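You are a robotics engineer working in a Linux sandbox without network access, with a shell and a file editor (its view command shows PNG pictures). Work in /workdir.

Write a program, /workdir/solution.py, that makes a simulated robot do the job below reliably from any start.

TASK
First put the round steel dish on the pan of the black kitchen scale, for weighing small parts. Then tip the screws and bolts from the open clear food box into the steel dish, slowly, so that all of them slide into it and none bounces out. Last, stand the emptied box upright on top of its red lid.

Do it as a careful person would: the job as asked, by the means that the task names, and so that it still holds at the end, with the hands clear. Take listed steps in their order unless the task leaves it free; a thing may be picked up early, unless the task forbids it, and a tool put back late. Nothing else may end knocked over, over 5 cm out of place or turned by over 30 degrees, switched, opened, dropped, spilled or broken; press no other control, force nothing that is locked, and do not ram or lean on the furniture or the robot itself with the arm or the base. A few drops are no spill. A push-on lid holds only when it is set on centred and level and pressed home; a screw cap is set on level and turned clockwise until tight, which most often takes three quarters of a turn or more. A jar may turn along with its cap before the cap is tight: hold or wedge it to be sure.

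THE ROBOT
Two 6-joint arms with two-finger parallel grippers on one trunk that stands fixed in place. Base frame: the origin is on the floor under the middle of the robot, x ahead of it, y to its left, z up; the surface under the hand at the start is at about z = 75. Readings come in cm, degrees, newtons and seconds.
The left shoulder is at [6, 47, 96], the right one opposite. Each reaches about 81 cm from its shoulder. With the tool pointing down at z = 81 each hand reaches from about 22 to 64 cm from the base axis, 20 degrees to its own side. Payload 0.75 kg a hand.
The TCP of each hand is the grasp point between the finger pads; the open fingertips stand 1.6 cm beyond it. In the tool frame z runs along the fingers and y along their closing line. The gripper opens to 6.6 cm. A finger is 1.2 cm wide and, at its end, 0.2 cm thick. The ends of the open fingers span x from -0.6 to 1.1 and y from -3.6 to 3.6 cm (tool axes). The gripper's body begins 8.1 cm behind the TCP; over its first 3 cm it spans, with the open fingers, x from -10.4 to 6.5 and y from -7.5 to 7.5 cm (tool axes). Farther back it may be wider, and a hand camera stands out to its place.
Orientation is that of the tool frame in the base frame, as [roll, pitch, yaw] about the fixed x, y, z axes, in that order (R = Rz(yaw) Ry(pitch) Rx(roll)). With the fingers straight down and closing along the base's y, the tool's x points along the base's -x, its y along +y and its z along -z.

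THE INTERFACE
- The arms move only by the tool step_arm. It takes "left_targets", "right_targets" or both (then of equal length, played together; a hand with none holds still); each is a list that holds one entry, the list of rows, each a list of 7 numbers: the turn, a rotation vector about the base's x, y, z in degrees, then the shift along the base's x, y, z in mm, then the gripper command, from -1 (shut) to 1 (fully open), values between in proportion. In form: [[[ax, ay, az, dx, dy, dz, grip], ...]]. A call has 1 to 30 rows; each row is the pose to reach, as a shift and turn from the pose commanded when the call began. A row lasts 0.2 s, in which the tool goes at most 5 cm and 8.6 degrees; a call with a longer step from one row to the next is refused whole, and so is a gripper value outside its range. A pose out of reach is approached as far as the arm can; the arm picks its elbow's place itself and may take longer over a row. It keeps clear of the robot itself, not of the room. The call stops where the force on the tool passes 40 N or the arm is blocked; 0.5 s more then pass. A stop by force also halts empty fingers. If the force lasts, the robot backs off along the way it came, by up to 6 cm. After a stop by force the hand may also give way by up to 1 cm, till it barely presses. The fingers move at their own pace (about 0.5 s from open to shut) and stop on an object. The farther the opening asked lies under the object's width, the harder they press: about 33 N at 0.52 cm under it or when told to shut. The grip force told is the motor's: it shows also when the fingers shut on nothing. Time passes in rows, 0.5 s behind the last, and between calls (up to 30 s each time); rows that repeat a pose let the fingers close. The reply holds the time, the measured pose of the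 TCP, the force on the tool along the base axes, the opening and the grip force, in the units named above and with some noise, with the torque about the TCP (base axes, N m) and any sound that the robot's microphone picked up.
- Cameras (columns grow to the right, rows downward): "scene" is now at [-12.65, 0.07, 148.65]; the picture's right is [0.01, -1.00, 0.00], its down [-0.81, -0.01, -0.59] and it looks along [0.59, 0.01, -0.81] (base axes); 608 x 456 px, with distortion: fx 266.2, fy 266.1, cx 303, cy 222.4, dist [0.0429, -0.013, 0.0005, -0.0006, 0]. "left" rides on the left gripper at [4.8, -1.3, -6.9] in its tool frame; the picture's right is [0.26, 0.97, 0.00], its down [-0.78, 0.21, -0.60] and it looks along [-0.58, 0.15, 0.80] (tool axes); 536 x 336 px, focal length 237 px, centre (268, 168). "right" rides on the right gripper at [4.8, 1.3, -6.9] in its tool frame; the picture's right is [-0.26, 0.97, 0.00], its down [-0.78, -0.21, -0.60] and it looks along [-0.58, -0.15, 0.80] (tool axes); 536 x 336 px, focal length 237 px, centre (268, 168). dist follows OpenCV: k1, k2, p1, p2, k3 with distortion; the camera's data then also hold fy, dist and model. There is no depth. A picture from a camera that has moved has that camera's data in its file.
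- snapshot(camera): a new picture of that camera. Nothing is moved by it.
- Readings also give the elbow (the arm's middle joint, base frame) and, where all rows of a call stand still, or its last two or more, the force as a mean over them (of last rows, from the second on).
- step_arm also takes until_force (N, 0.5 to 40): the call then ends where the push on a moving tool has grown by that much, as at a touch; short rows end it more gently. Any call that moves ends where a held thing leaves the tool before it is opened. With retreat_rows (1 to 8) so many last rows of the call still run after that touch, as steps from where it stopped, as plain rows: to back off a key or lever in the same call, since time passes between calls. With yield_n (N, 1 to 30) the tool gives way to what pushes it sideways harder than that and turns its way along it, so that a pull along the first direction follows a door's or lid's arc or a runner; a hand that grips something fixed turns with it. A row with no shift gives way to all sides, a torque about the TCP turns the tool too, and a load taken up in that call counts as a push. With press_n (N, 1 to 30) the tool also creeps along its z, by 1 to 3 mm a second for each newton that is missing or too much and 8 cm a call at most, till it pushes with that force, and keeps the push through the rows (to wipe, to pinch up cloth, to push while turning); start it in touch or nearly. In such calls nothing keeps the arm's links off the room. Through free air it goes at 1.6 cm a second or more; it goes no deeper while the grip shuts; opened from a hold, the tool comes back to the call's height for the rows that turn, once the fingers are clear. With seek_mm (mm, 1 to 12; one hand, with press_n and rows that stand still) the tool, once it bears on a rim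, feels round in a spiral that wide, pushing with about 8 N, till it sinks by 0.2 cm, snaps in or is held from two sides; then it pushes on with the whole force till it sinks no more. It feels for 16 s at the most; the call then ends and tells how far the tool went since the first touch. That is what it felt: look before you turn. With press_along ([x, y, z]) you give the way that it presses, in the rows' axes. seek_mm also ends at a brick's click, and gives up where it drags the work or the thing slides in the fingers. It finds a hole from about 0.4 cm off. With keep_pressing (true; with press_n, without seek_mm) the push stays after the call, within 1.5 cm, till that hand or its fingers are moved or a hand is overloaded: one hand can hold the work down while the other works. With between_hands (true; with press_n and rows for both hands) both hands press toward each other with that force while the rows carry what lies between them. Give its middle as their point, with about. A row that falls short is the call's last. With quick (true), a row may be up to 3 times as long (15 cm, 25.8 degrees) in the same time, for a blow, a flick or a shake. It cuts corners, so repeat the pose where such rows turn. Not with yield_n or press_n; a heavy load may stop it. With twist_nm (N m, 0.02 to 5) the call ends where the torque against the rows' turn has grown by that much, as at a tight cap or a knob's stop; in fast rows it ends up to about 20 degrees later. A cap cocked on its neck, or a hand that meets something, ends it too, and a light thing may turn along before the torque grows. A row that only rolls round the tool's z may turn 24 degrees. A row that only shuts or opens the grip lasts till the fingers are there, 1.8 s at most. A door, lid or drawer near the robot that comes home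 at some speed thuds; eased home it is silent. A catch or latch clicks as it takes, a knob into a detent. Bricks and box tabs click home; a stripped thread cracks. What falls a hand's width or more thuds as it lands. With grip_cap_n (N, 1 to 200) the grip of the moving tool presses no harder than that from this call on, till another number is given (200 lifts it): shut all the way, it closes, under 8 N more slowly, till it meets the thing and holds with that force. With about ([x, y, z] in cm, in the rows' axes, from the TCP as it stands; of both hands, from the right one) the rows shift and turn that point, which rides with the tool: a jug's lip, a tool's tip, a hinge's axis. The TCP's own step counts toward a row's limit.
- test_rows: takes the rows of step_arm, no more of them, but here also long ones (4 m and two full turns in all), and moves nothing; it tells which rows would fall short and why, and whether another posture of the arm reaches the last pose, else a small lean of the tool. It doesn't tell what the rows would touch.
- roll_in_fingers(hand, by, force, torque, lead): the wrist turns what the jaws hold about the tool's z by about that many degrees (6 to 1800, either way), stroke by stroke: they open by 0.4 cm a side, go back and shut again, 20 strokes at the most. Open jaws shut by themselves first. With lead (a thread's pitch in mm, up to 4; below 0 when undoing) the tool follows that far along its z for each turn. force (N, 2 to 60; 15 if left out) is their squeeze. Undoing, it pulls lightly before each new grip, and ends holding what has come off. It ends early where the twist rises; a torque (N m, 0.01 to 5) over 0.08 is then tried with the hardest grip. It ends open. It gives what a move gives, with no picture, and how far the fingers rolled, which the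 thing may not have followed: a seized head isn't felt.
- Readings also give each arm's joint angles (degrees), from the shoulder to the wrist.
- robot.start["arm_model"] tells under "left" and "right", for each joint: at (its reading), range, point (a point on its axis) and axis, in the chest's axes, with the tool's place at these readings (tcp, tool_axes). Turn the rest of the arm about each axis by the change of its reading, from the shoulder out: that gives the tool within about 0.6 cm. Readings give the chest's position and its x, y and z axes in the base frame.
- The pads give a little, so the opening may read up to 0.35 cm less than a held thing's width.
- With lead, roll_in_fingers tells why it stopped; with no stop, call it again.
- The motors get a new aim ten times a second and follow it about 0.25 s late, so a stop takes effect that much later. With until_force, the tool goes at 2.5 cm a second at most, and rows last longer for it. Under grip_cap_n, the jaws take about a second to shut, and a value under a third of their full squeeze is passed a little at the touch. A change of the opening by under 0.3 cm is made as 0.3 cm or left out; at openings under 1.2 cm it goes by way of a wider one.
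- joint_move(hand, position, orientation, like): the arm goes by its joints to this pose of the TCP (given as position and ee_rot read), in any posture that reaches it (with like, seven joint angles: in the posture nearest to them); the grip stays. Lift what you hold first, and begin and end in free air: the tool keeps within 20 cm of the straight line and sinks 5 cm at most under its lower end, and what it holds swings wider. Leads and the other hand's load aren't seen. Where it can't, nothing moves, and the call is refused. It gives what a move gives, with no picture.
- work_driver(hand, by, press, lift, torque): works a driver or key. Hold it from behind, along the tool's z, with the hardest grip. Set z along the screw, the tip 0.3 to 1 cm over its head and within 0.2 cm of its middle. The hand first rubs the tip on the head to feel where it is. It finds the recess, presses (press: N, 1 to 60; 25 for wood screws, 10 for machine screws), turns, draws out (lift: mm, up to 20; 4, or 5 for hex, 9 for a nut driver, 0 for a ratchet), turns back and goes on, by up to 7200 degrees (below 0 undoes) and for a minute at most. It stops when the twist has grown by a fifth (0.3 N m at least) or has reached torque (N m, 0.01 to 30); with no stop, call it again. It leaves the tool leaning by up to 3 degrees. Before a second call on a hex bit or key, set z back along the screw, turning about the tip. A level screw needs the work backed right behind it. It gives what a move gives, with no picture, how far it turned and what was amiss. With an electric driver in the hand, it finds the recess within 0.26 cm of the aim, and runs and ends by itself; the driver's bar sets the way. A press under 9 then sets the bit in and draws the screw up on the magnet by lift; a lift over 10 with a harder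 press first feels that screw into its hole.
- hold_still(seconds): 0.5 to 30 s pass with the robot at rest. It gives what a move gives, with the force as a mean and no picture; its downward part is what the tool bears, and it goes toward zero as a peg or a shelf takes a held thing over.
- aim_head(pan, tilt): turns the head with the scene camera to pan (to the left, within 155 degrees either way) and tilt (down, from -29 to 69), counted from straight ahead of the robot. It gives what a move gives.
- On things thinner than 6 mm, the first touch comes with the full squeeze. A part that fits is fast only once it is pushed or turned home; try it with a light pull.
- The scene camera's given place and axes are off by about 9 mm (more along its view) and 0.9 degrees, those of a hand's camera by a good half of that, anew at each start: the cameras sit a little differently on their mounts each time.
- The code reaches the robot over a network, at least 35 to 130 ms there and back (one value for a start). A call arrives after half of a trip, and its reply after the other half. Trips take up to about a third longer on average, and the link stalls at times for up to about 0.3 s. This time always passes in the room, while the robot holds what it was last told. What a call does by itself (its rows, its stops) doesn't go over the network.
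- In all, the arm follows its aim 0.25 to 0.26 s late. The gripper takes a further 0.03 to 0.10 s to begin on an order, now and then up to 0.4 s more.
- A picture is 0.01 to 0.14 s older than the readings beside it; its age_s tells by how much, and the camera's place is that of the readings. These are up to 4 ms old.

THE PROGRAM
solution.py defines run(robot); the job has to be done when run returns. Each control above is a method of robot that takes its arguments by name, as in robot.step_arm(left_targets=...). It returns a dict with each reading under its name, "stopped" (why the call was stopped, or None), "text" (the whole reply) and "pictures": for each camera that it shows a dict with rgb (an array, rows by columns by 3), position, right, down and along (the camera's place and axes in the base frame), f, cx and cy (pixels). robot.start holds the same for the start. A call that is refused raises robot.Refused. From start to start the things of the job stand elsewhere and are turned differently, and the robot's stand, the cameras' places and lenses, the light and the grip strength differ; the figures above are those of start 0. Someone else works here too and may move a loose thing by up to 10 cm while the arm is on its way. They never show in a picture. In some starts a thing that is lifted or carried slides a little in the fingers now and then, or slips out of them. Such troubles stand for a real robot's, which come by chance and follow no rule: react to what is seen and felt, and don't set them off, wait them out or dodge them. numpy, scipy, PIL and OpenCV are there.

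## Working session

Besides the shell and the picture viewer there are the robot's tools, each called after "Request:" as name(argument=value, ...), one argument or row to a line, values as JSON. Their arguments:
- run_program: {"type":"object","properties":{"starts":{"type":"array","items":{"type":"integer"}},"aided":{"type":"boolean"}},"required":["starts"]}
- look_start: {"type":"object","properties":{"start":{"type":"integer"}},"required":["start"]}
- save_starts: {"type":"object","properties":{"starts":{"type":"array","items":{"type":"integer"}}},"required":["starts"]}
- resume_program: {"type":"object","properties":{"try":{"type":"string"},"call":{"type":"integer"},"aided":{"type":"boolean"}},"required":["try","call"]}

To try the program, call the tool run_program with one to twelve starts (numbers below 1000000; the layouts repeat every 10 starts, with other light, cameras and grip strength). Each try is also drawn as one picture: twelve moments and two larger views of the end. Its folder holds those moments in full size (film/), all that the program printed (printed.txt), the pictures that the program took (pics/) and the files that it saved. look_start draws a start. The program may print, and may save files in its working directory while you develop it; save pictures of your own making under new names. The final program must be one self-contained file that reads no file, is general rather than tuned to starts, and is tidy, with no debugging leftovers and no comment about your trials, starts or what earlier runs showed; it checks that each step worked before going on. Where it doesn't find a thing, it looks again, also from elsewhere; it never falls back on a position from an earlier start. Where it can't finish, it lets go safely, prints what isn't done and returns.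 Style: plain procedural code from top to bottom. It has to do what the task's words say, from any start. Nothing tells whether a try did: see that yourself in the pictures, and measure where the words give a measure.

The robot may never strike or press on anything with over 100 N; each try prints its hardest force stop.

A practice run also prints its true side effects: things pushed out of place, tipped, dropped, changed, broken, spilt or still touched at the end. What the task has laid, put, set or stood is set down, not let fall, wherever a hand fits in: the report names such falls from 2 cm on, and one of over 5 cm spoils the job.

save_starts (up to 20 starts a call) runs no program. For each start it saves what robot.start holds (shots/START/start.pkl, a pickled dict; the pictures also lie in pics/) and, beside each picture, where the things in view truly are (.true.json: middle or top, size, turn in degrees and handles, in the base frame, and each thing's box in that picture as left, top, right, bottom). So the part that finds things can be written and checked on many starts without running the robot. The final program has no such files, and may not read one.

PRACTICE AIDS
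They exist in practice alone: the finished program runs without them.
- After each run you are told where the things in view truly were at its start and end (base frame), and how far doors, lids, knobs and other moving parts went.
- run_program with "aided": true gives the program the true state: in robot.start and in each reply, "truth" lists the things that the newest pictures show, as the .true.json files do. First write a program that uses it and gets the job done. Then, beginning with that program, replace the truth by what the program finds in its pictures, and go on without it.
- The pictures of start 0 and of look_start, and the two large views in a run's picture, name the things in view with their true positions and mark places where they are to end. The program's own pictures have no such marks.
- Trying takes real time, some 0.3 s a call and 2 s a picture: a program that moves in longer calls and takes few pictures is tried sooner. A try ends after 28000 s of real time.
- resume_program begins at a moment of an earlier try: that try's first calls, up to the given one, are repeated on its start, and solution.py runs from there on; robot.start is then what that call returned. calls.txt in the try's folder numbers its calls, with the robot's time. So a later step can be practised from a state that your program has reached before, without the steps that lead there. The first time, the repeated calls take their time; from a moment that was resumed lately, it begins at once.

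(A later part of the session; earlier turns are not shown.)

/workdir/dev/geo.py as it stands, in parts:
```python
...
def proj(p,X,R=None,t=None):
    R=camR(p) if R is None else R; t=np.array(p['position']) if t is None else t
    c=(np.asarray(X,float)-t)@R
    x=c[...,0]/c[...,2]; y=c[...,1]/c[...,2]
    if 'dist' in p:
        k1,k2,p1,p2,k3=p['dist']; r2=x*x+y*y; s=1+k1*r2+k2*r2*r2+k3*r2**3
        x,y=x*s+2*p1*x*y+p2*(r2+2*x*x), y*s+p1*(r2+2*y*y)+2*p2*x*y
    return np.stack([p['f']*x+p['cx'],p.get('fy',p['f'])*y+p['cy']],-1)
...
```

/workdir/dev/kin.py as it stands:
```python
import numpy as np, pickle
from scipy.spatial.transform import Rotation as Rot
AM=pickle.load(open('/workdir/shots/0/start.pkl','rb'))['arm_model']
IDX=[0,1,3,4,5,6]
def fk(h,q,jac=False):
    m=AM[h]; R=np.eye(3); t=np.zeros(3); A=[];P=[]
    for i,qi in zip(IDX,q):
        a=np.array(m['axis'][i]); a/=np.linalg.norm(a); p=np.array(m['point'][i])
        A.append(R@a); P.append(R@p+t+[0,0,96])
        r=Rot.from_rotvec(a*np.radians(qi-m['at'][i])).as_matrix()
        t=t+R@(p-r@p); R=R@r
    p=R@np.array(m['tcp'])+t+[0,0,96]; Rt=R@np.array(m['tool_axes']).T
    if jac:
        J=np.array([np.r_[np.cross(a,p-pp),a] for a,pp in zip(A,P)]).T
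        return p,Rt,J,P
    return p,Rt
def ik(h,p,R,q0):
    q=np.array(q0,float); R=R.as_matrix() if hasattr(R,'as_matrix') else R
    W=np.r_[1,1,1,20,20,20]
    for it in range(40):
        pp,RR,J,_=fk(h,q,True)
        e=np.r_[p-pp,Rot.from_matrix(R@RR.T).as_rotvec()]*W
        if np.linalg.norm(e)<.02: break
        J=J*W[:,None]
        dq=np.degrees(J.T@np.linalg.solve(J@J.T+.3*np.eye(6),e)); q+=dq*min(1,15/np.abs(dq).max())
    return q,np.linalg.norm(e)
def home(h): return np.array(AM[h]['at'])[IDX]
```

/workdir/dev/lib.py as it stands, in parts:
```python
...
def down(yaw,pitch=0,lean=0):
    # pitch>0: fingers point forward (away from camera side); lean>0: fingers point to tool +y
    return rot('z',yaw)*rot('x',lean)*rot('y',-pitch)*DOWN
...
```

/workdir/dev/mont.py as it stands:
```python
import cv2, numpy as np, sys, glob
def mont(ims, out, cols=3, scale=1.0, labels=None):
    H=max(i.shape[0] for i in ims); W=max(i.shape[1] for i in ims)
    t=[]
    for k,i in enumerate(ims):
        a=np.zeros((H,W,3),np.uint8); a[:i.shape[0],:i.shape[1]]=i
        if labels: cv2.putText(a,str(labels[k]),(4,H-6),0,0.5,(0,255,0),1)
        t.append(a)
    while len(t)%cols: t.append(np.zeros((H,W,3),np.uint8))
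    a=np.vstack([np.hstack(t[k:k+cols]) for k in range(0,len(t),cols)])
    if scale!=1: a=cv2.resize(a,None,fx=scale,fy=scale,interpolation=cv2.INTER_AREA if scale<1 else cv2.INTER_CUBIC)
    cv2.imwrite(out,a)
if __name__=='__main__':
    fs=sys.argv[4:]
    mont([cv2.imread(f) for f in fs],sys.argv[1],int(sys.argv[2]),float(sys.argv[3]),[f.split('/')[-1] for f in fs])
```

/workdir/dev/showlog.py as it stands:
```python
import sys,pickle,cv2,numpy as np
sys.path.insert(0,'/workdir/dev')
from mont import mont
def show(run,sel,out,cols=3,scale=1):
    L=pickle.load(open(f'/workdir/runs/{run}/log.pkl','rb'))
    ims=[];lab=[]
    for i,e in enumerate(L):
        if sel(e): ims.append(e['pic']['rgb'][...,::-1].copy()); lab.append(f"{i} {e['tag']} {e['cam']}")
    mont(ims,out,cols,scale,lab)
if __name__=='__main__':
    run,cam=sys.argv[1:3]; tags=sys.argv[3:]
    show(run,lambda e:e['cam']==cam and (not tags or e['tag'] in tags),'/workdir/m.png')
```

View /workdir/m.png

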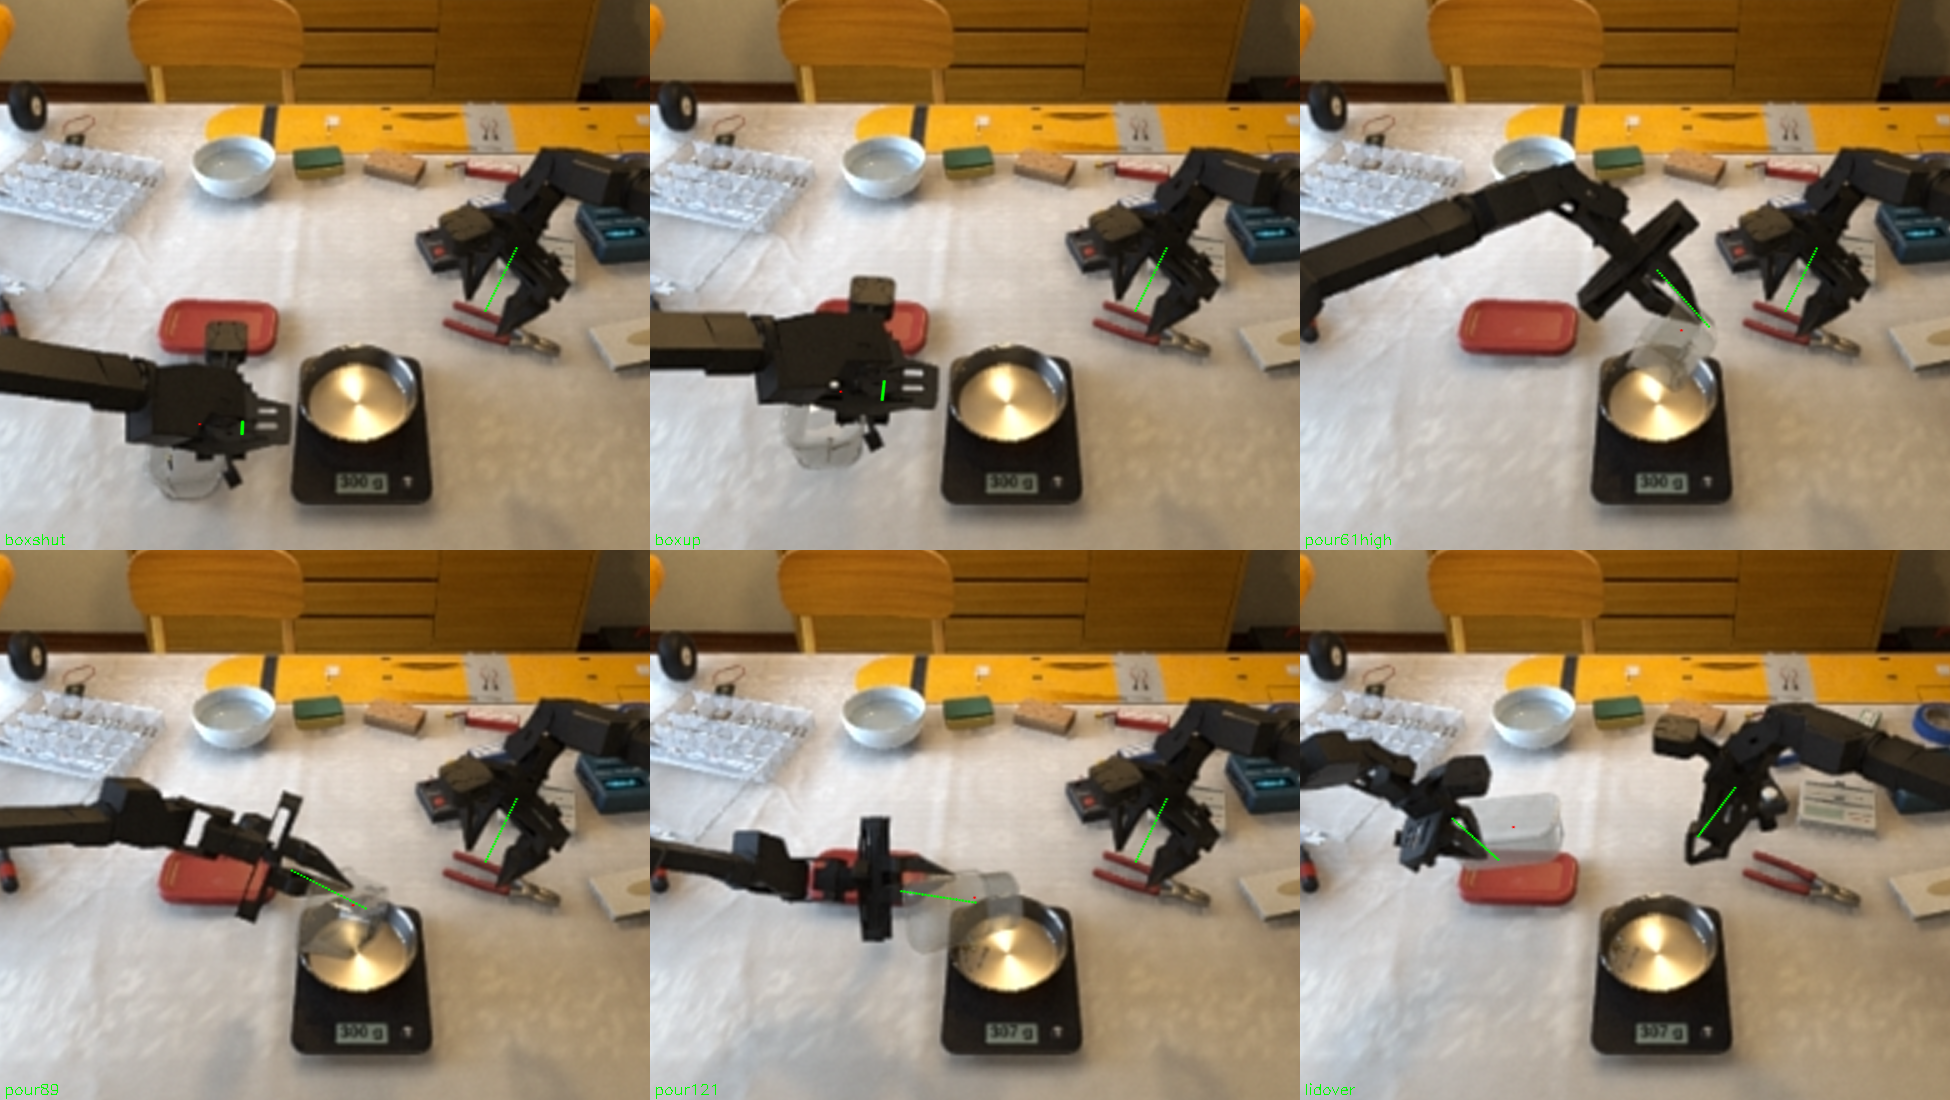

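```bash
cd /workdir; python3 dev/showlog.py 006_start11 right
```

```text
(no output)
```

View /workdir/m.png

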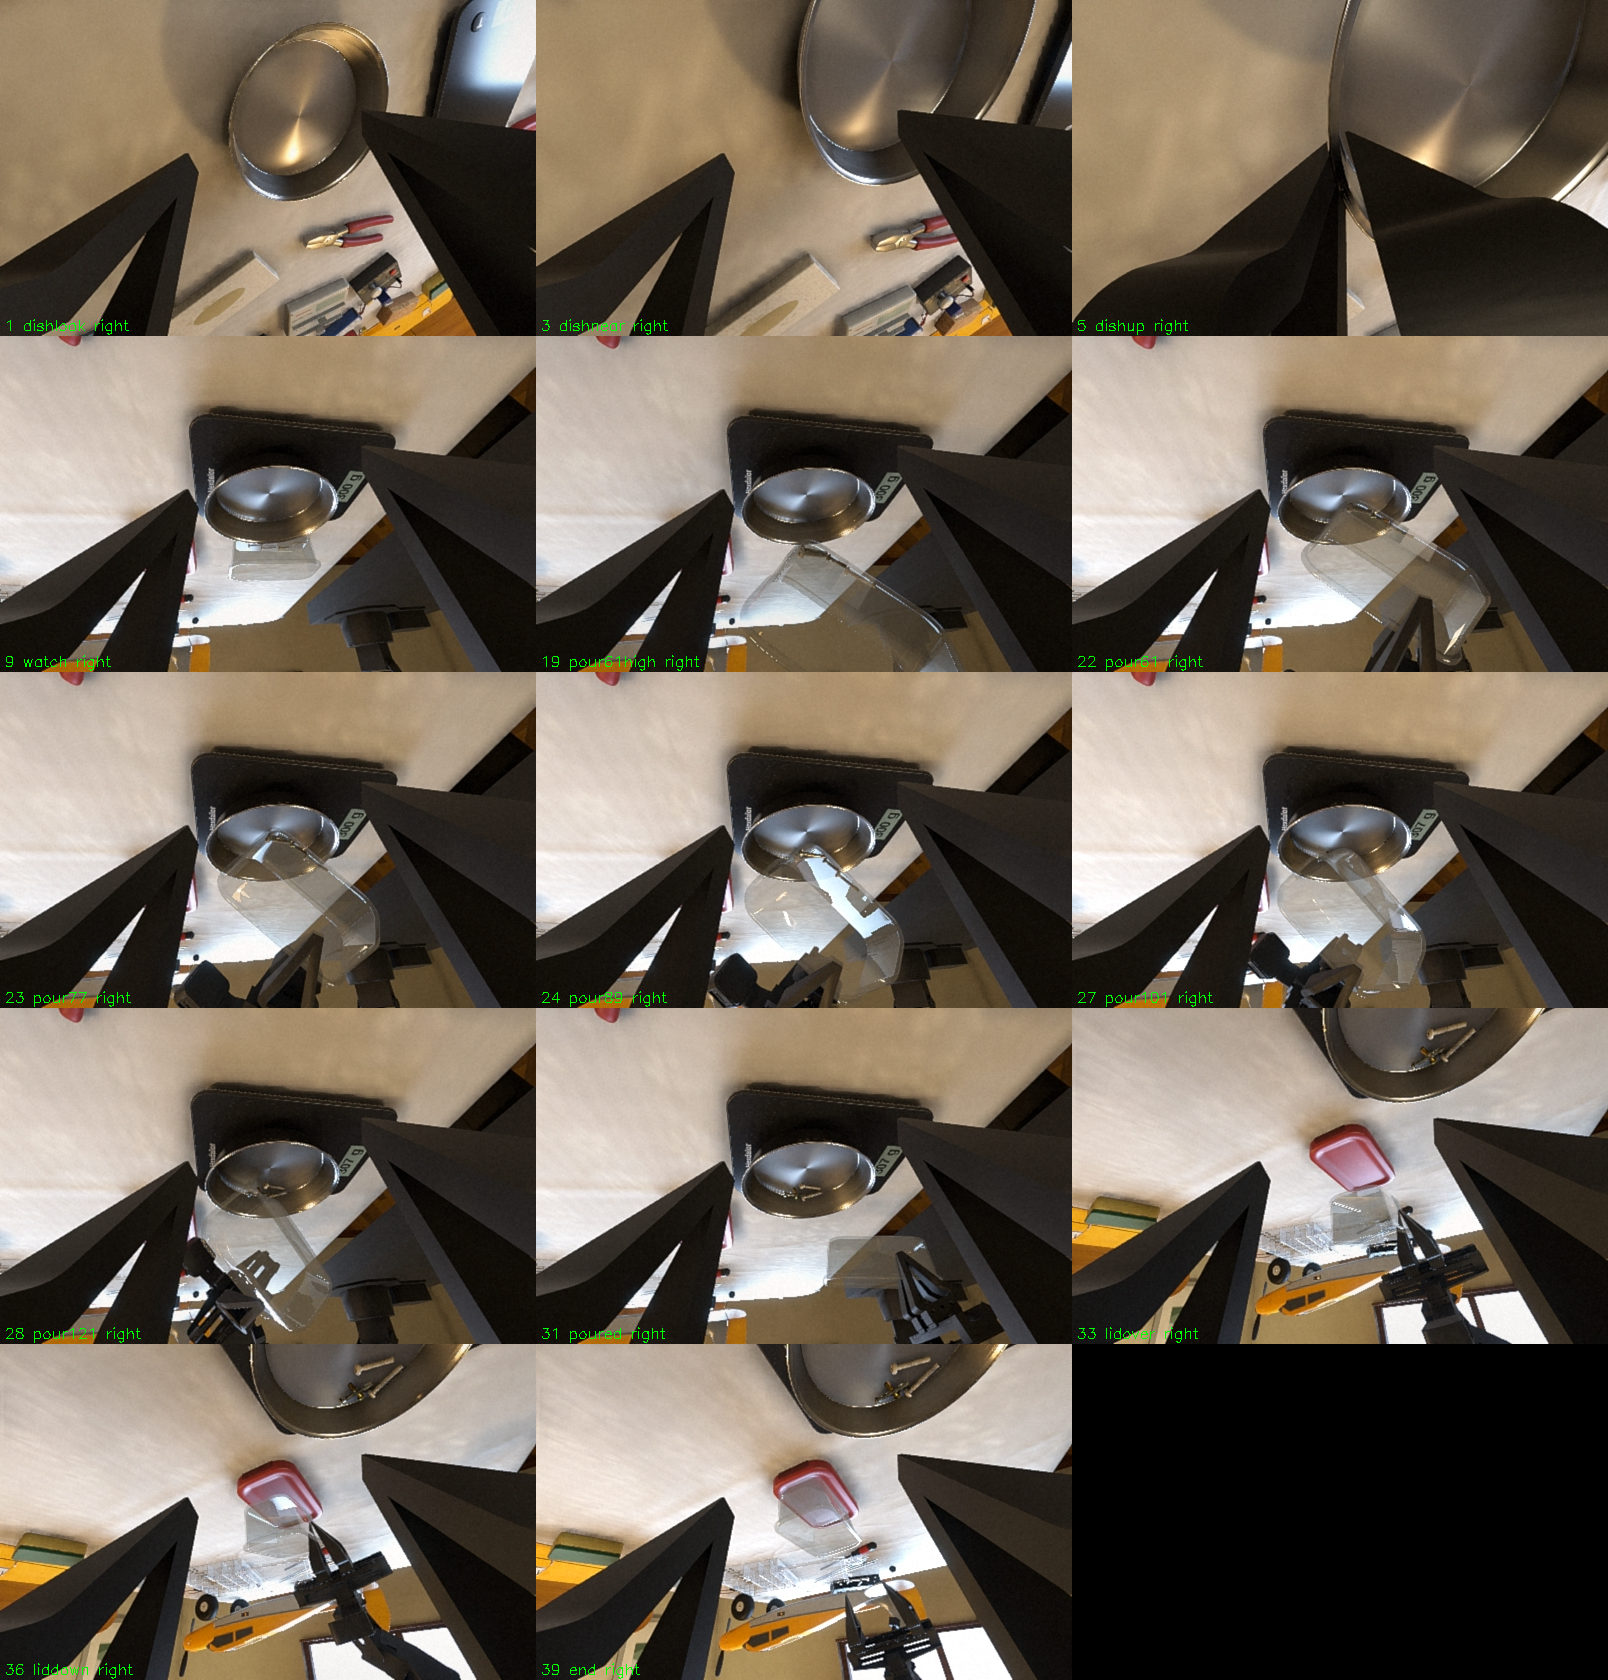

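```bash
cd /workdir; cat > dev/t2.py <<'E'
import sys,pickle,numpy as np
sys.path.insert(0,'/workdir/dev')
from kin import *
from scipy.optimize import least_squares
np.set_printoptions(precision=2,suppress=True,linewidth=150)
for s in (7,8,9,11):
    L=pickle.load(open(f'/workdir/runs/006_start{s}/log.pkl','rb'))
    D=[];seen=set()
    for e in L:
        if e['tag'] in ('boxshut','boxup','pour61high','pour61','pour77','pour89','pour101','pour121','poured','lidover') and e['tag'] not in seen:
            t=e['truth']['things'] if isinstance(e['truth'],dict) else e['truth']
            x=[x for x in t if x['name']=='food box']
            if not x: continue
            seen.add(e['tag'])
            r=e['r']; D.append((np.array(r['left_joint angles'])[IDX],np.array(r['left_position']),Rot.from_euler('xyz',r['left_ee_rot'],degrees=True).as_matrix(),np.array(x[0]['centre']),x[0],e['tag']))
    def pred(v,d):
        q,p,R=d[:3]; p0,R0=fk('left',q); p1,R1=fk('left',q+v[:6])
        return p+p1-p0+v[9:12], R1@R0.T@R
    def res(v,base):
        o=[]
        for d in D:
            p,R=pred(v,d); o+=list(p+R@v[6:9]-d[3])
            Rb=R@Rot.from_rotvec(v[12:15],degrees=True).as_matrix()@G1.T
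            tilt=np.degrees(np.arccos(Rb[2,2])); yaw=np.degrees(np.arctan2(Rb[1,0],Rb[0,0]))
            o+=[(tilt-d[4]['tilt'])*.2,(yaw-d[4]['yaw'])*.1]
        return np.r_[o,v[:6]*.02,v[9:12]*base,v[12:]*.01]
    from lib import rot,down
    G1=(rot('x',10)*down(0,25)).as_matrix()
    for base in (10,.05):
        f=least_squares(res,np.r_[np.zeros(6),-1,3.5,3,np.zeros(6)],args=(base,))
        print(s,'dq',f.x[:6],'inhand',f.x[6:9],'base',f.x[9:12],f.x[12:],'rms',np.sqrt(np.mean(f.fun[:5*len(D)]**2)))
    print(f.fun[:5*len(D)].reshape(-1,5))
    print([ (d[5],(pred(f.x,d)[0]-d[1]).round(1)) for d in D])
    print('fk-read',[np.round(fk('left',d[0])[0]-d[1],2) for d in D[::3]])
E
python3 dev/t2.py
```

```text
7 dq [ 0.52  0.11 -0.22 -1.84  0.42 -0.18] inhand [-1.23  3.54  3.23] base [ 0. -0.  0.] [0.44 1.03 0.46] rms 0.046500779652856906
7 dq [ 0.56  0.23  0.03 -1.87  0.33 -0.17] inhand [-1.16  3.55  3.19] base [ 0.16 -0.1   0.21] [0.66 0.98 0.41] rms 0.04342008661716028
[[ 0.06 -0.03 -0.03  0.04 -0.12]
 [-0.03 -0.   -0.01  0.07  0.02]
 [-0.01 -0.03  0.02  0.02  0.01]
 [ 0.02 -0.01  0.02 -0.02 -0.03]
 [-0.04  0.    0.01 -0.04  0.05]
 [-0.03  0.09 -0.12 -0.    0.02]
 [-0.   -0.03 -0.01  0.06  0.05]
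 [ 0.01  0.01  0.07  0.09 -0.01]
 [ 0.03 -0.01  0.    0.03  0.04]
 [-0.    0.01  0.04 -0.07  0.06]]
[('boxshut', array([ 0.2, -0.2,  0.2])), ('boxup', array([ 0.3, -0.1,  0.3])), ('pour61high', array([-0.1,  0. , -0.4])), ('pour61', array([-0.2,  0. , -0.4])), ('pour77', array([-0.4, -0. , -0.5])), ('pour89', array([-0.5, -0.1, -0.5])), ('pour101', array([-0.6, -0.2, -0.5])), ('pour121', array([-0.8, -0.3, -0.4])), ('poured', array([ 0.3, -0. ,  0.2])), ('lidover', array([-0.2, -0.1, -0.2]))]
fk-read [array([-0.02, -0.01,  0.01]), array([-0.01,  0.01,  0.  ]), array([-0.02, -0.01, -0.  ]), array([-0.01, -0.02,  0.  ])]
8 dq [-0.01 -0.05  0.28  0.86 -0.92  0.08] inhand [-1.54  3.65  3.08] base [-0. -0.  0.] [-0.18 -0.36 -0.97] rms 0.053286864011264846
8 dq [-0.39  0.06  0.01  0.82 -0.78  0.05] inhand [-1.57  3.7   3.13] base [-0.32 -0.13  0.01] [-0.15 -0.34 -0.72] rms 0.04826556141560194
[[ 0.04  0.01  0.01  0.2  -0.06]
 [-0.03  0.    0.    0.12 -0.01]
 [ 0.05  0.   -0.03 -0.03 -0.04]
 [ 0.01  0.01  0.02  0.04  0.03]
 [-0.03 -0.02  0.02 -0.06 -0.03]
 [-0.02  0.01 -0.02 -0.11 -0.03]
 [ 0.05  0.01  0.03  0.05 -0.02]
 [-0.04 -0.   -0.01  0.06  0.  ]
 [-0.02 -0.02 -0.01 -0.07  0.02]
 [-0.   -0.01 -0.    0.06  0.06]]
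[('boxshut', array([-0.3, -0.2, -0.2])), ('boxup', array([-0.3, -0.2, -0.2])), ('pour61high', array([ 0.1, -0.2,  0.1])), ('pour61', array([ 0.2, -0.2,  0.1])), ('pour77', array([ 0.3, -0.1,  0.1])), ('pour89', array([ 0.3, -0. ,  0. ])), ('pour101', array([ 0.3, -0. , -0. ])), ('pour121', array([ 0.3, -0. , -0.1])), ('poured', array([-0.3, -0.3, -0.1])), ('lidover', array([0.1, 0. , 0.1]))]
fk-read [array([-0.02, -0.03, -0.02]), array([ 0.03,  0.03, -0.03]), array([-0.  ,  0.04, -0.  ]), array([0.02, 0.  , 0.05])]
9 dq [ 0.65  0.22 -0.41 -2.06  0.61 -0.85] inhand [-1.39  3.45  3.3 ] base [-0. -0.  0.] [1.26 0.06 3.25] rms 0.030388373035410303
9 dq [ 0.58  0.41 -0.54 -2.04  0.6  -0.86] inhand [-1.41  3.45  3.33] base [-0.09  0.01  0.12] [1.29 0.06 3.3 ] rms 0.029205665382887557
[[ 0.03  0.05 -0.03  0.02  0.  ]
 [-0.02 -0.03 -0.    0.01  0.03]
 [ 0.01  0.05  0.01 -0.02  0.02]
 [-0.   -0.02  0.01  0.05  0.01]
 [ 0.04 -0.07  0.   -0.04  0.  ]
 [ 0.02  0.03  0.03  0.03 -0.01]
 [-0.03  0.03 -0.05  0.06  0.03]
 [-0.02 -0.01  0.03 -0.05 -0.03]
 [-0.01 -0.02 -0.   -0.01 -0.06]
 [-0.   -0.01  0.01 -0.   -0.02]]
[('boxshut', array([ 0.2, -0.3,  0.3])), ('boxup', array([ 0.2, -0.3,  0.4])), ('pour61high', array([-0.3,  0.1, -0.3])), ('pour61', array([-0.3,  0. , -0.3])), ('pour77', array([-0.6,  0. , -0.4])), ('pour89', array([-0.7, -0.1, -0.4])), ('pour101', array([-0.8, -0.1, -0.4])), ('pour121', array([-1. , -0.2, -0.4])), ('poured', array([ 0.2, -0.1,  0.3])), ('lidover', array([-0.3, -0.1, -0.1]))]
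fk-read [array([ 0.01, -0.05,  0.02]), array([-0.03, -0.03,  0.02]), array([ 0.03, -0.01, -0.  ]), array([-0.  ,  0.02,  0.02])]
11 dq [-2.69 -0.45  0.3   6.57  0.84 -0.36] inhand [-1.94  3.76  2.42] base [ 0.  0. -0.] [-1.21 -4.1   1.12] rms 0.04875996551973568
11 dq [-2.21 -0.55  0.32  6.61  0.7  -0.27] inhand [-1.98  3.68  2.42] base [ 0.26  0.37 -0.1 ] [-1.39 -4.09  0.85] rms 0.032897318642586236
[[ 0.02 -0.   -0.02 -0.03 -0.01]
 [ 0.01  0.04 -0.01 -0.01 -0.03]
 [-0.02  0.03 -0.01 -0.03  0.05]
 [-0.05  0.01 -0.    0.04  0.02]
 [-0.02  0.02 -0.07 -0.03  0.05]
 [-0.02  0.    0.05  0.02 -0.02]
 [ 0.02 -0.    0.05 -0.03  0.03]
 [ 0.06 -0.02 -0.02  0.    0.03]
 [-0.01 -0.07  0.03  0.01  0.02]
 [-0.   -0.01  0.01 -0.11 -0.01]]
[('boxshut', array([-0.1,  1.6, -0.5])), ('boxup', array([-0.4,  1.3, -0.6])), ('pour61high', array([0.9, 0.6, 1.4])), ('pour61', array([1.2, 0.6, 1.3])), ('pour77', array([2. , 0.7, 1.7])), ('pour89', array([2.5, 0.9, 1.9])), ('pour101', array([3. , 1.2, 2. ])), ('pour121', array([3.5, 1.6, 1.8])), ('poured', array([-0.3,  1.1, -0.4])), ('lidover', array([0.9, 0.6, 1. ]))]
fk-read [array([-0.01, -0.03,  0.01]), array([ 0.01, -0.  ,  0.04]), array([ 0.  ,  0.03, -0.05]), array([-0.04,  0.02,  0.02])]
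```

```bash
cd /workdir; cat > dev/t3.py <<'E'
import sys,pickle,cv2,numpy as np
sys.path.insert(0,'/workdir/dev')
from mont import mont
from geo import *
ims=[];lab=[]
for s in (7,8,9,11):
    L=pickle.load(open(f'/workdir/runs/006_start{s}/log.pkl','rb'))
    for e in L:
        if (e['tag'],e['cam']) in (('survey','scene'),('boxlook','left'),('lidover','scene')):
            t=e['truth']['things'] if isinstance(e['truth'],dict) else e['truth']
            x=[x for x in t if x['name']=='food box'][0]
            u,v=proj(e['pic'],np.array(x['centre'])).astype(int)
            h=45 if e['cam']=='scene' else 110
            im=cv2.copyMakeBorder(e['pic']['rgb'][...,::-1],h,h,h,h,cv2.BORDER_CONSTANT)[v:v+2*h,u:u+2*h]
            ims.append(cv2.resize(im,(440,440),interpolation=cv2.INTER_CUBIC)); lab.append(f"{s} {e['tag']}")
ims=ims[0::3]+ims[1::3]+ims[2::3]; lab=lab[0::3]+lab[1::3]+lab[2::3]
mont(ims,'/workdir/m.png',4,1,lab)
E
python3 dev/t3.py
```

```text
(no output)
```

View /workdir/m.png

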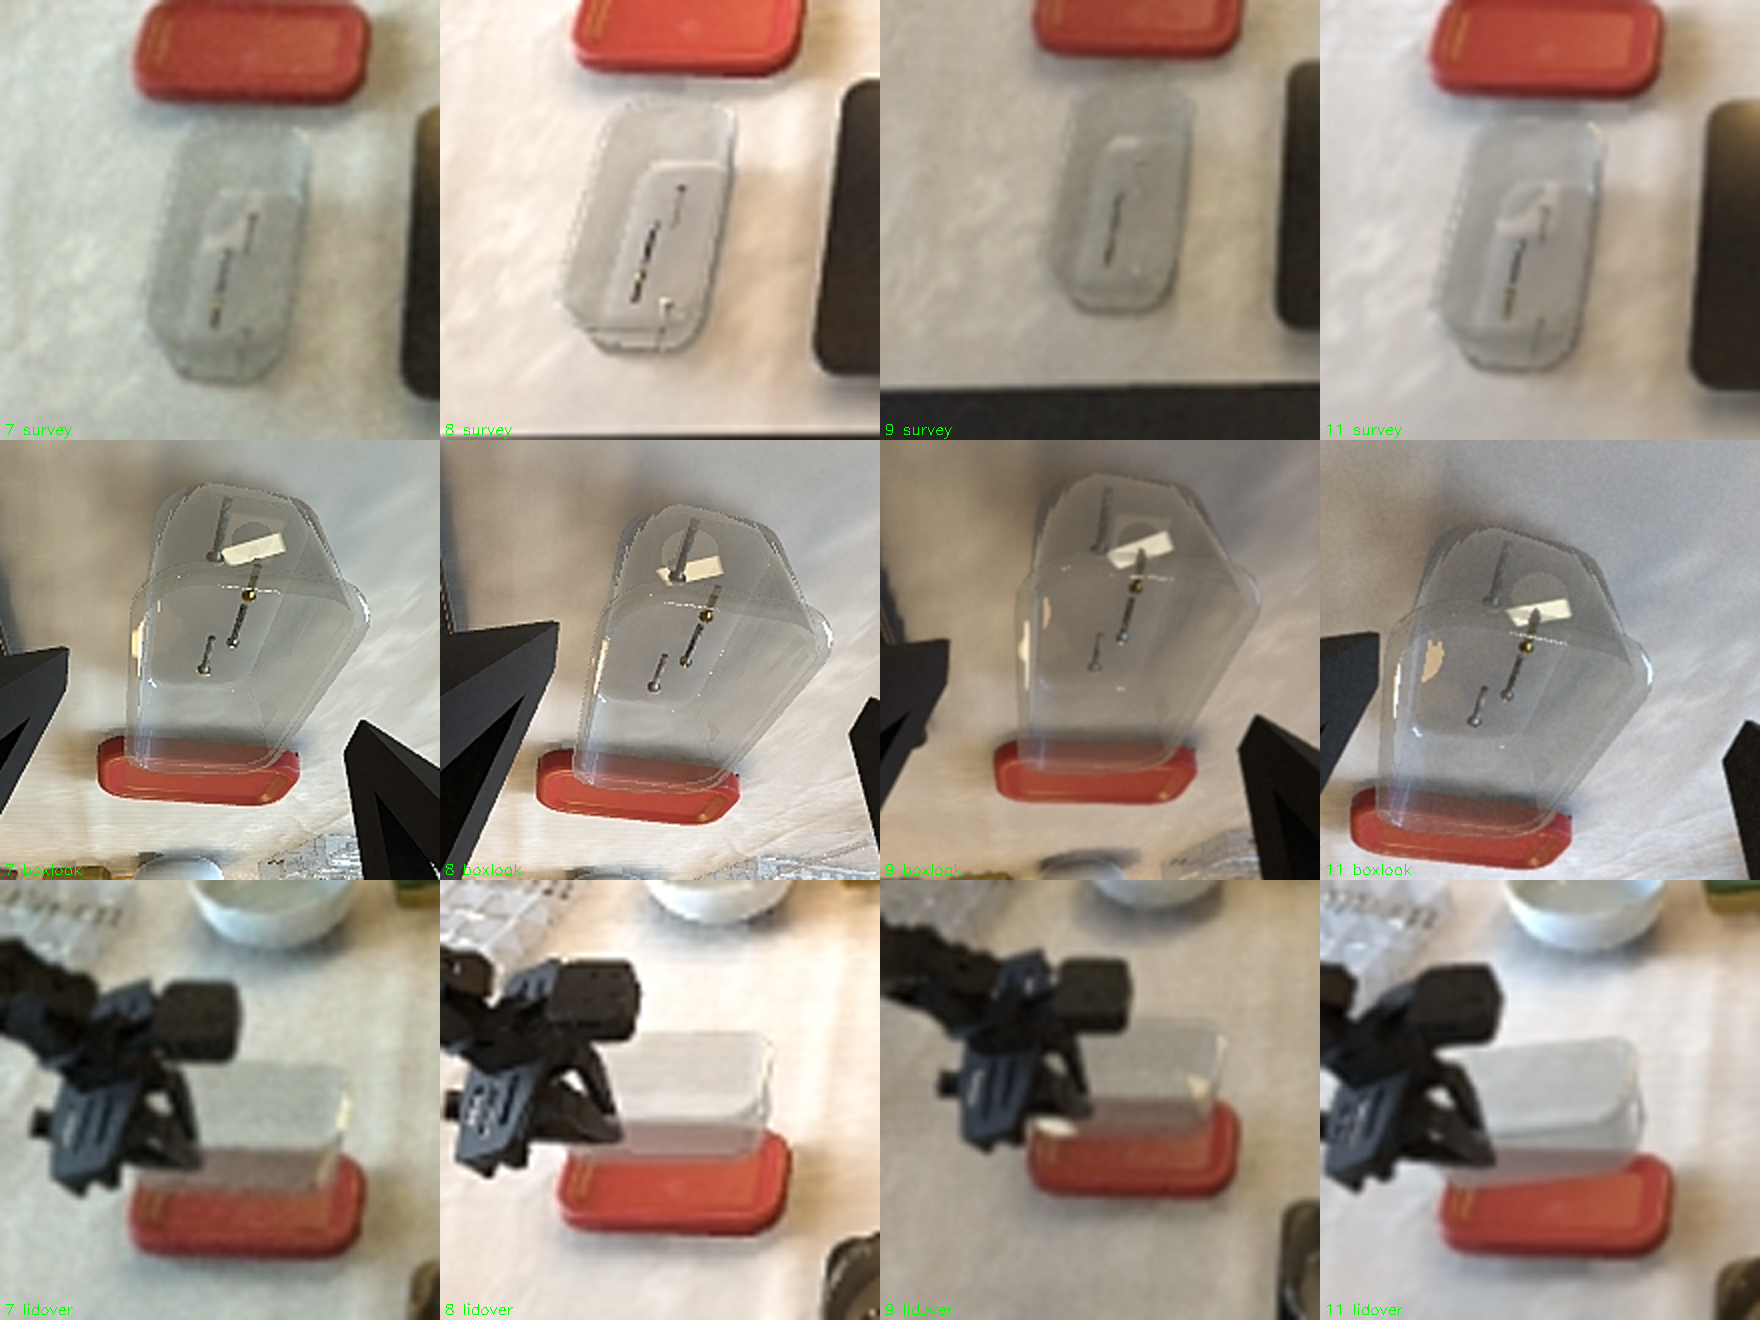

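```bash
cd /workdir; python3 - <<'E'
import sys,pickle,json,glob,numpy as np
sys.path.insert(0,'dev')
from kin import *; from lib import rot,down
np.set_printoptions(precision=1,suppress=True,linewidth=170)
L=pickle.load(open('runs/006_start7/log.pkl','rb'))
print({k:v for k,v in L[1]['pic'].items() if k!='rgb'}); print({k:v for k,v in L[0]['pic'].items() if k!='rgb'})
print([ (x['name'],x.get('centre'),x.get('size')) for x in L[0]['truth']['things']] if isinstance(L[0]['truth'],dict) else [ (x['name'],x.get('centre'),x.get('size')) for x in L[0]['truth']])
print(AM['left'])
G=rot('x',10)*down(0,25); u=np.array([1,1,0])/2**.5
def pour(t): return rot('z',15)*Rot.from_rotvec(np.cross([0,0,1],u)*t,degrees=True)*G
def ypl(R):
    M=R.as_matrix()@np.diag([-1,1,-1]); a=Rot.from_matrix(M).as_euler('ZXY',degrees=True); return a[0],-a[2],a[1]
for t in (0,60,90,120): print(t,np.array(ypl(pour(t))),pour(t).apply([0,0,1]).round(2))
print('lid',np.array(ypl(rot('z',-90)*G)))
def look(h,target,R,d):
    s=1 if h=='left' else -1
    return np.array(target)-R.apply(np.array([4.8,-1.3*s,-6.9])+d*np.array([-.325,.08*s,.94]))
for h,tg,views in (('left',[42,8,76],[(0,10,10),(-85,15,0),(-10,-25,-35),(-30,-35,-55),(45,0,-20),(-45,10,-20),(-10,-15,-60)]),('right',[35,-10,76],[(0,0,23),(80,10,0),(-40,0,20),(20,-25,40),(112,18,0)])):
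  for v in views:
    for dx in ([-3,-5,0],[4,5,0]):
        R=down(*v); p=look(h,np.add(tg,dx),R,32); q,e=ik(h,p,R,home(h))
        print(h,v,p,q,round(e,2),'wrist',np.linalg.norm(p-R.apply([0,0,20])-[6,47 if h=='left' else -47,96]).round(1))
E
```

```text
{'position': array([ 28.3, -36. ,  95.7]), 'right': array([0.3, 0.9, 0.4]), 'down': array([ 0.8, -0.4,  0.5]), 'along': array([ 0.6,  0.2, -0.8]), 'f': 237.3, 'cx': 268.0, 'cy': 168.0, 'age_s': 0.017}
{'position': array([-11.4,   0. , 150.5]), 'right': array([ 0., -1.,  0.]), 'down': array([-0.7, -0. , -0.7]), 'along': array([ 0.7,  0. , -0.7]), 'f': 275.2, 'cx': 303.0, 'cy': 222.4, 'fy': 275.2, 'dist': array([ 0., -0.,  0., -0.,  0.]), 'model': 'radial', 'age_s': 0.045}
[('steel parts dish', [38.0, -27.2, 77.1], [15.0, 14.6, 4.2]), ('kitchen scale pan', None, [14.6, 14.0]), ('food box', [38.0, 18.0, 78.0], [16.2, 9.0, 6.1]), ('steel bolt', [38.3, 19.2, 75.6], [0.7, 0.6, 3.0]), ('nylon wing screw', [41.0, 18.0, 75.7], [0.8, 0.7, 3.0]), ('nylon wing screw', [32.6, 17.1, 75.7], [0.8, 0.7, 3.0]), ('lid', [57.0, 19.9, 76.3], [17.0, 9.8, 1.7]), ('foam repair panel', [55.0, -43.5, 75.8], [16.0, 7.5, 1.6]), ('kitchen scale tare button', [31.4, -6.5, 76.9], None)]
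{'at': [52.17, 18.44, 0.0, 67.35, 0.01, 94.84, 52.08], 'range': [[-175.0, 175.0], [-104.0, 70.0], [0.0, 0.0], [2.0, 178.0], [-175.0, 175.0], [-105.0, 126.0], [-175.0, 175.0]], 'point': [[6.0, 47.0, -4.8], [6.0, 47.0, 0.0], [6.0, 47.0, 0.0], [15.29, 35.04, 26.58], [27.52, 19.29, 28.04], [33.64, 11.41, 28.78], [33.56, 11.5, 18.3]], 'axis': [[0.0, 0.0, -1.0], [0.7898, 0.6134, 0.0], [0.0, 0.0, 0.0], [0.7898, 0.6134, 0.0], [-0.6117, 0.7877, -0.0734], [0.7898, 0.6134, -0.0002], [0.0069, -0.0086, 0.9999]], 'slides': [False, False, False, False, False, False, False], 'tcp': [33.51, 11.58, 8.81], 'tool_axes': [[-1.0, 0.0006, 0.0062], [0.0007, 1.0, 0.0086], [-0.0062, 0.0086, -0.9999]]}
0 [15. 25. 10.] [ 0.4  0.3 -0.9]
60 [ 24.4 -20.6 -31.1] [-0.1 -0.6 -0.8]
90 [ 46.  -55.1 -44.1] [-0.3 -0.9 -0.4]
120 [ 75.9 -97.2 -43.6] [-0.3 -0.9  0.1]
lid [-90.  25.  10.]
left (0, 10, 10) [29.5 -2.  97.3] [ 69.1  49.5  29.5 -13.4 106.3  65. ] 0.0 wrist 59.8
left (0, 10, 10) [36.5  8.  97.3] [ 57.5  30.6  63.5 -13.8  89.   57.2] 0.0 wrist 54.4
left (-85, 15, 0) [36.8 14.3 96.9] [ 42.3  12.   93.3  11.2  64.1 -46.7] 0.0 wrist 45.7
left (-85, 15, 0) [43.8 24.3 96.9] [ 25.2  12.4  92.6  13.9  67.9 -64.3] 0.0 wrist 45.9
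left (-10, -25, -35) [45.8 14.4 95.9] [ 25.6  45.   49.5  38.9 102.1  10.2] 0.0 wrist 57.3
left (-10, -25, -35) [52.8 24.4 95.9] [ 13.7  60.1  20.5  39.2 120.3   9.7] 0.0 wrist 60.4
left (-30, -35, -55) [55.3 13.8 89.8] [ 22.3  77.6   5.9  44.4 134.2  -7.9] 11.27 wrist 71.4
left (-30, -35, -55) [62.3 23.8 89.8] [ 11.5  74.1  11.5  42.9 129.1 -16.1] 12.47 wrist 75.0
left (45, 0, -20) [30.3  3.8 98.2] [ 63.1  15.4  86.9  -7.1  58.8 110.7] 0.0 wrist 47.9
left (45, 0, -20) [37.3 13.8 98.2] [47.   7.6 97.9 -0.8 54.6 92.3] 0.0 wrist 44.1
left (-45, 10, -20) [36.7 14.2 97. ] [ 37.8  13.8  92.2  22.6  67.7 -13. ] 0.0 wrist 46.1
left (-45, 10, -20) [43.7 24.2 97. ] [ 21.3  15.9  89.1  23.1  74.8 -28.1] 0.0 wrist 47.1
left (-10, -15, -60) [43.1 22.6 89. ] [ 11.1  35.3  92.5  57.8  84.  -31.8] 0.0 wrist 46.0
left (-10, -15, -60) [50.1 32.6 89. ] [ -1.3  45.5  72.5  51.   98.2 -30. ] 0.0 wrist 52.1
right (0, 0, 23) [ 26.4 -22.9  97.8] [ 38.6 -15.1 125.2  21.4  57.   28.9] 0.0 wrist 33.0
right (0, 0, 23) [ 33.4 -12.9  97.8] [ 43.8   6.6 100.7  19.5  57.9  35.5] 0.0 wrist 43.0
right (80, 10, 0) [ 29.1 -24.2  97.9] [ 40.8  -9.2 116.7   6.9  64.9 -41.8] 0.0 wrist 36.7
right (80, 10, 0) [ 36.1 -14.2  97.9] [ 44.9  12.6  89.8   6.1  69.5 -36.9] 0.0 wrist 46.9
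right (-40, 0, 20) [ 23.4 -16.6  98.2] [ 62.7 -11.4 120.   -5.4  51.9 105.3] 0.0 wrist 35.3
right (-40, 0, 20) [30.4 -6.6 98.2] [ 60.4  10.7  93.6  -4.2  56.1 102.1] 0.0 wrist 45.6
right (20, -25, 40) [ 41.2 -26.6  94.7] [ 14.7  30.9  78.8  33.6 102.3 -16.9] 0.01 wrist 50.4
right (20, -25, 40) [ 48.2 -16.6  94.7] [ 22.4  58.2  28.3  41.9 116.1   4.5] 0.01 wrist 59.9
right (112, 18, 0) [ 35.5 -27.1  96.3] [ 24.1   1.5 109.   19.2  69.9 -94.7] 0.0 wrist 39.9
right (112, 18, 0) [ 42.5 -17.1  96.3] [ 32.   21.3  81.1  18.3  75.1 -84.4] 0.0 wrist 49.7
```

```bash
cd /workdir; cat > dev/calplan.py <<'E'
import sys,itertools,numpy as np
sys.path.insert(0,'/workdir/dev')
from kin import *; from lib import rot,down
np.set_printoptions(precision=2,suppress=True,linewidth=170)
G=rot('x',10)*down(0,25); u=np.array([1,1,0])/2**.5
def look(h,target,R,d):
    s=1 if h=='left' else -1
    return np.array(target)-R.apply(np.array([4.8,-1.3*s,-6.9])+d*np.array([-.325,.08*s,.94]))
h='left'; tg=np.array([42,8,76.])
def sk(v): return np.array([[0,-v[2],v[1]],[v[2],0,-v[0]],[-v[1],v[0],0]])
def Jpt(q,pt):  # world motion of a point fixed to the camera, relative to the scale; state: dq(6,rad), mount(6), scale(3)
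    p,R,J,_=fk(h,q,True); c=p+R@[4.8,-1.3,-6.9]
    A=np.zeros((6,15)); A[:3,:6]=J[:3]-sk(pt-p)@J[3:]; A[3:,:6]=J[3:]
    A[:3,6:9]=R; A[:3,9:12]=-sk(pt-c)@R; A[3:,9:12]=R
    A[0,12]=A[1,13]=-1; A[:3,14]=-np.cross([0,0,1],pt-tg); A[5,14]=-1
    return A
C=[]
for v in itertools.product(range(-90,91,30),(-30,-15,0,15,30),(-60,-45,-30,-15,0,15,30)):
    R=down(*v); ok=True
    if R.apply([0,0,1])[2]>-.45: continue
    for dx in ([-4,-6,0],[4,-6,0],[4,6,0],[0,0,0]):
        p=look(h,tg+dx,R,30)
        if np.linalg.norm(p-R.apply([0,0,20])-[6,47,96])>58 or p[2]<88 or p[0]<20: ok=False;break
        q,e=ik(h,p,R,home(h))
        if e>.1 or q[4]>118 or q[4]<20 or abs(q[5])>160 or q[1]>65: ok=False;break
    if ok:
        A=Jpt(q,tg); W=np.r_[1/.1,1/.1,1/.1,[1/np.radians(.4)]*3]; C.append((v,q,(A*W[:,None]).T@(A*W[:,None])))
print(len(C))
T=[];q=home(h)
for t in (0,30,60,90,120):
    Rb=rot('z',15)*Rot.from_rotvec(np.cross([0,0,1],u)*t,degrees=True); lip=np.array([7.4,3.8,6.1]); pt=np.array([41,5,80.])+[0,22*max(0,55-t)/55,5*(t<50)]
    p=pt+Rb.apply(np.array([-2.5,-4,4.8])-lip); q,e=ik(h,p,Rb*G,q)
    if t>=60: T.append(Jpt(q,pt)[:3])
P0=np.diag(1/np.r_[np.radians([2,1.5,1.5,4,2,2]),.35,.35,.35,np.radians([.4]*3),5,5,.2]**2)
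def cost(S): 
    P=np.linalg.inv(P0+sum(C[i][2] for i in S)); return np.sqrt(np.mean([np.trace(A@P@A.T) for A in T]))
for n in (2,3,4,5):
    S=list(range(n))
    for it in range(4):
        for k in range(n): S[k]=min(range(len(C)),key=lambda i:cost(S[:k]+[i]+S[k+1:]))
    print(n,cost(S)); [print('  ',C[i][0],C[i][1]) for i in S]
E
python3 dev/calplan.py
```

```text
67
2 0.27868578193289023
   (30, -30, -45) [ 12.33  17.52 111.83  60.51  65.12  -5.12]
   (0, 30, 15) [ 77.17  33.62  75.51 -33.01  80.06  81.61]
3 0.21344276579545005
   (0, -15, -45) [ 14.3   23.49  97.12  49.05  73.95 -12.66]
   (0, 30, 15) [ 77.17  33.62  75.51 -33.01  80.06  81.61]
   (-90, 15, 30) [ 56.18  -3.84 129.45 -32.84  28.35 -12.33]
4 0.17689366771654033
   (90, -30, 0) [ 31.41  17.55  89.1   29.52  60.13 109.4 ]
   (-90, -15, 30) [ 72.12  26.26  81.56 -33.12  80.68  -5.87]
   (-60, 30, 30) [ 72.4    1.37 134.66 -65.92  35.51  57.27]
   (-60, 30, -45) [  7.96  30.07  98.45  52.61  75.88 -64.73]
5 0.15673158355716385
   (-30, 0, -45) [ 14.56  30.46  84.98  43.43  82.34 -28.6 ]
   (90, -30, -15) [ 39.81   3.98 110.27  23.29  37.57 110.7 ]
   (-30, 0, -45) [ 14.56  30.46  84.98  43.43  82.34 -28.6 ]
   (-60, 0, 30) [ 71.94  27.51  79.27 -29.65  81.35  18.59]
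   (-60, 30, 30) [ 72.4    1.37 134.66 -65.92  35.51  57.27]
```

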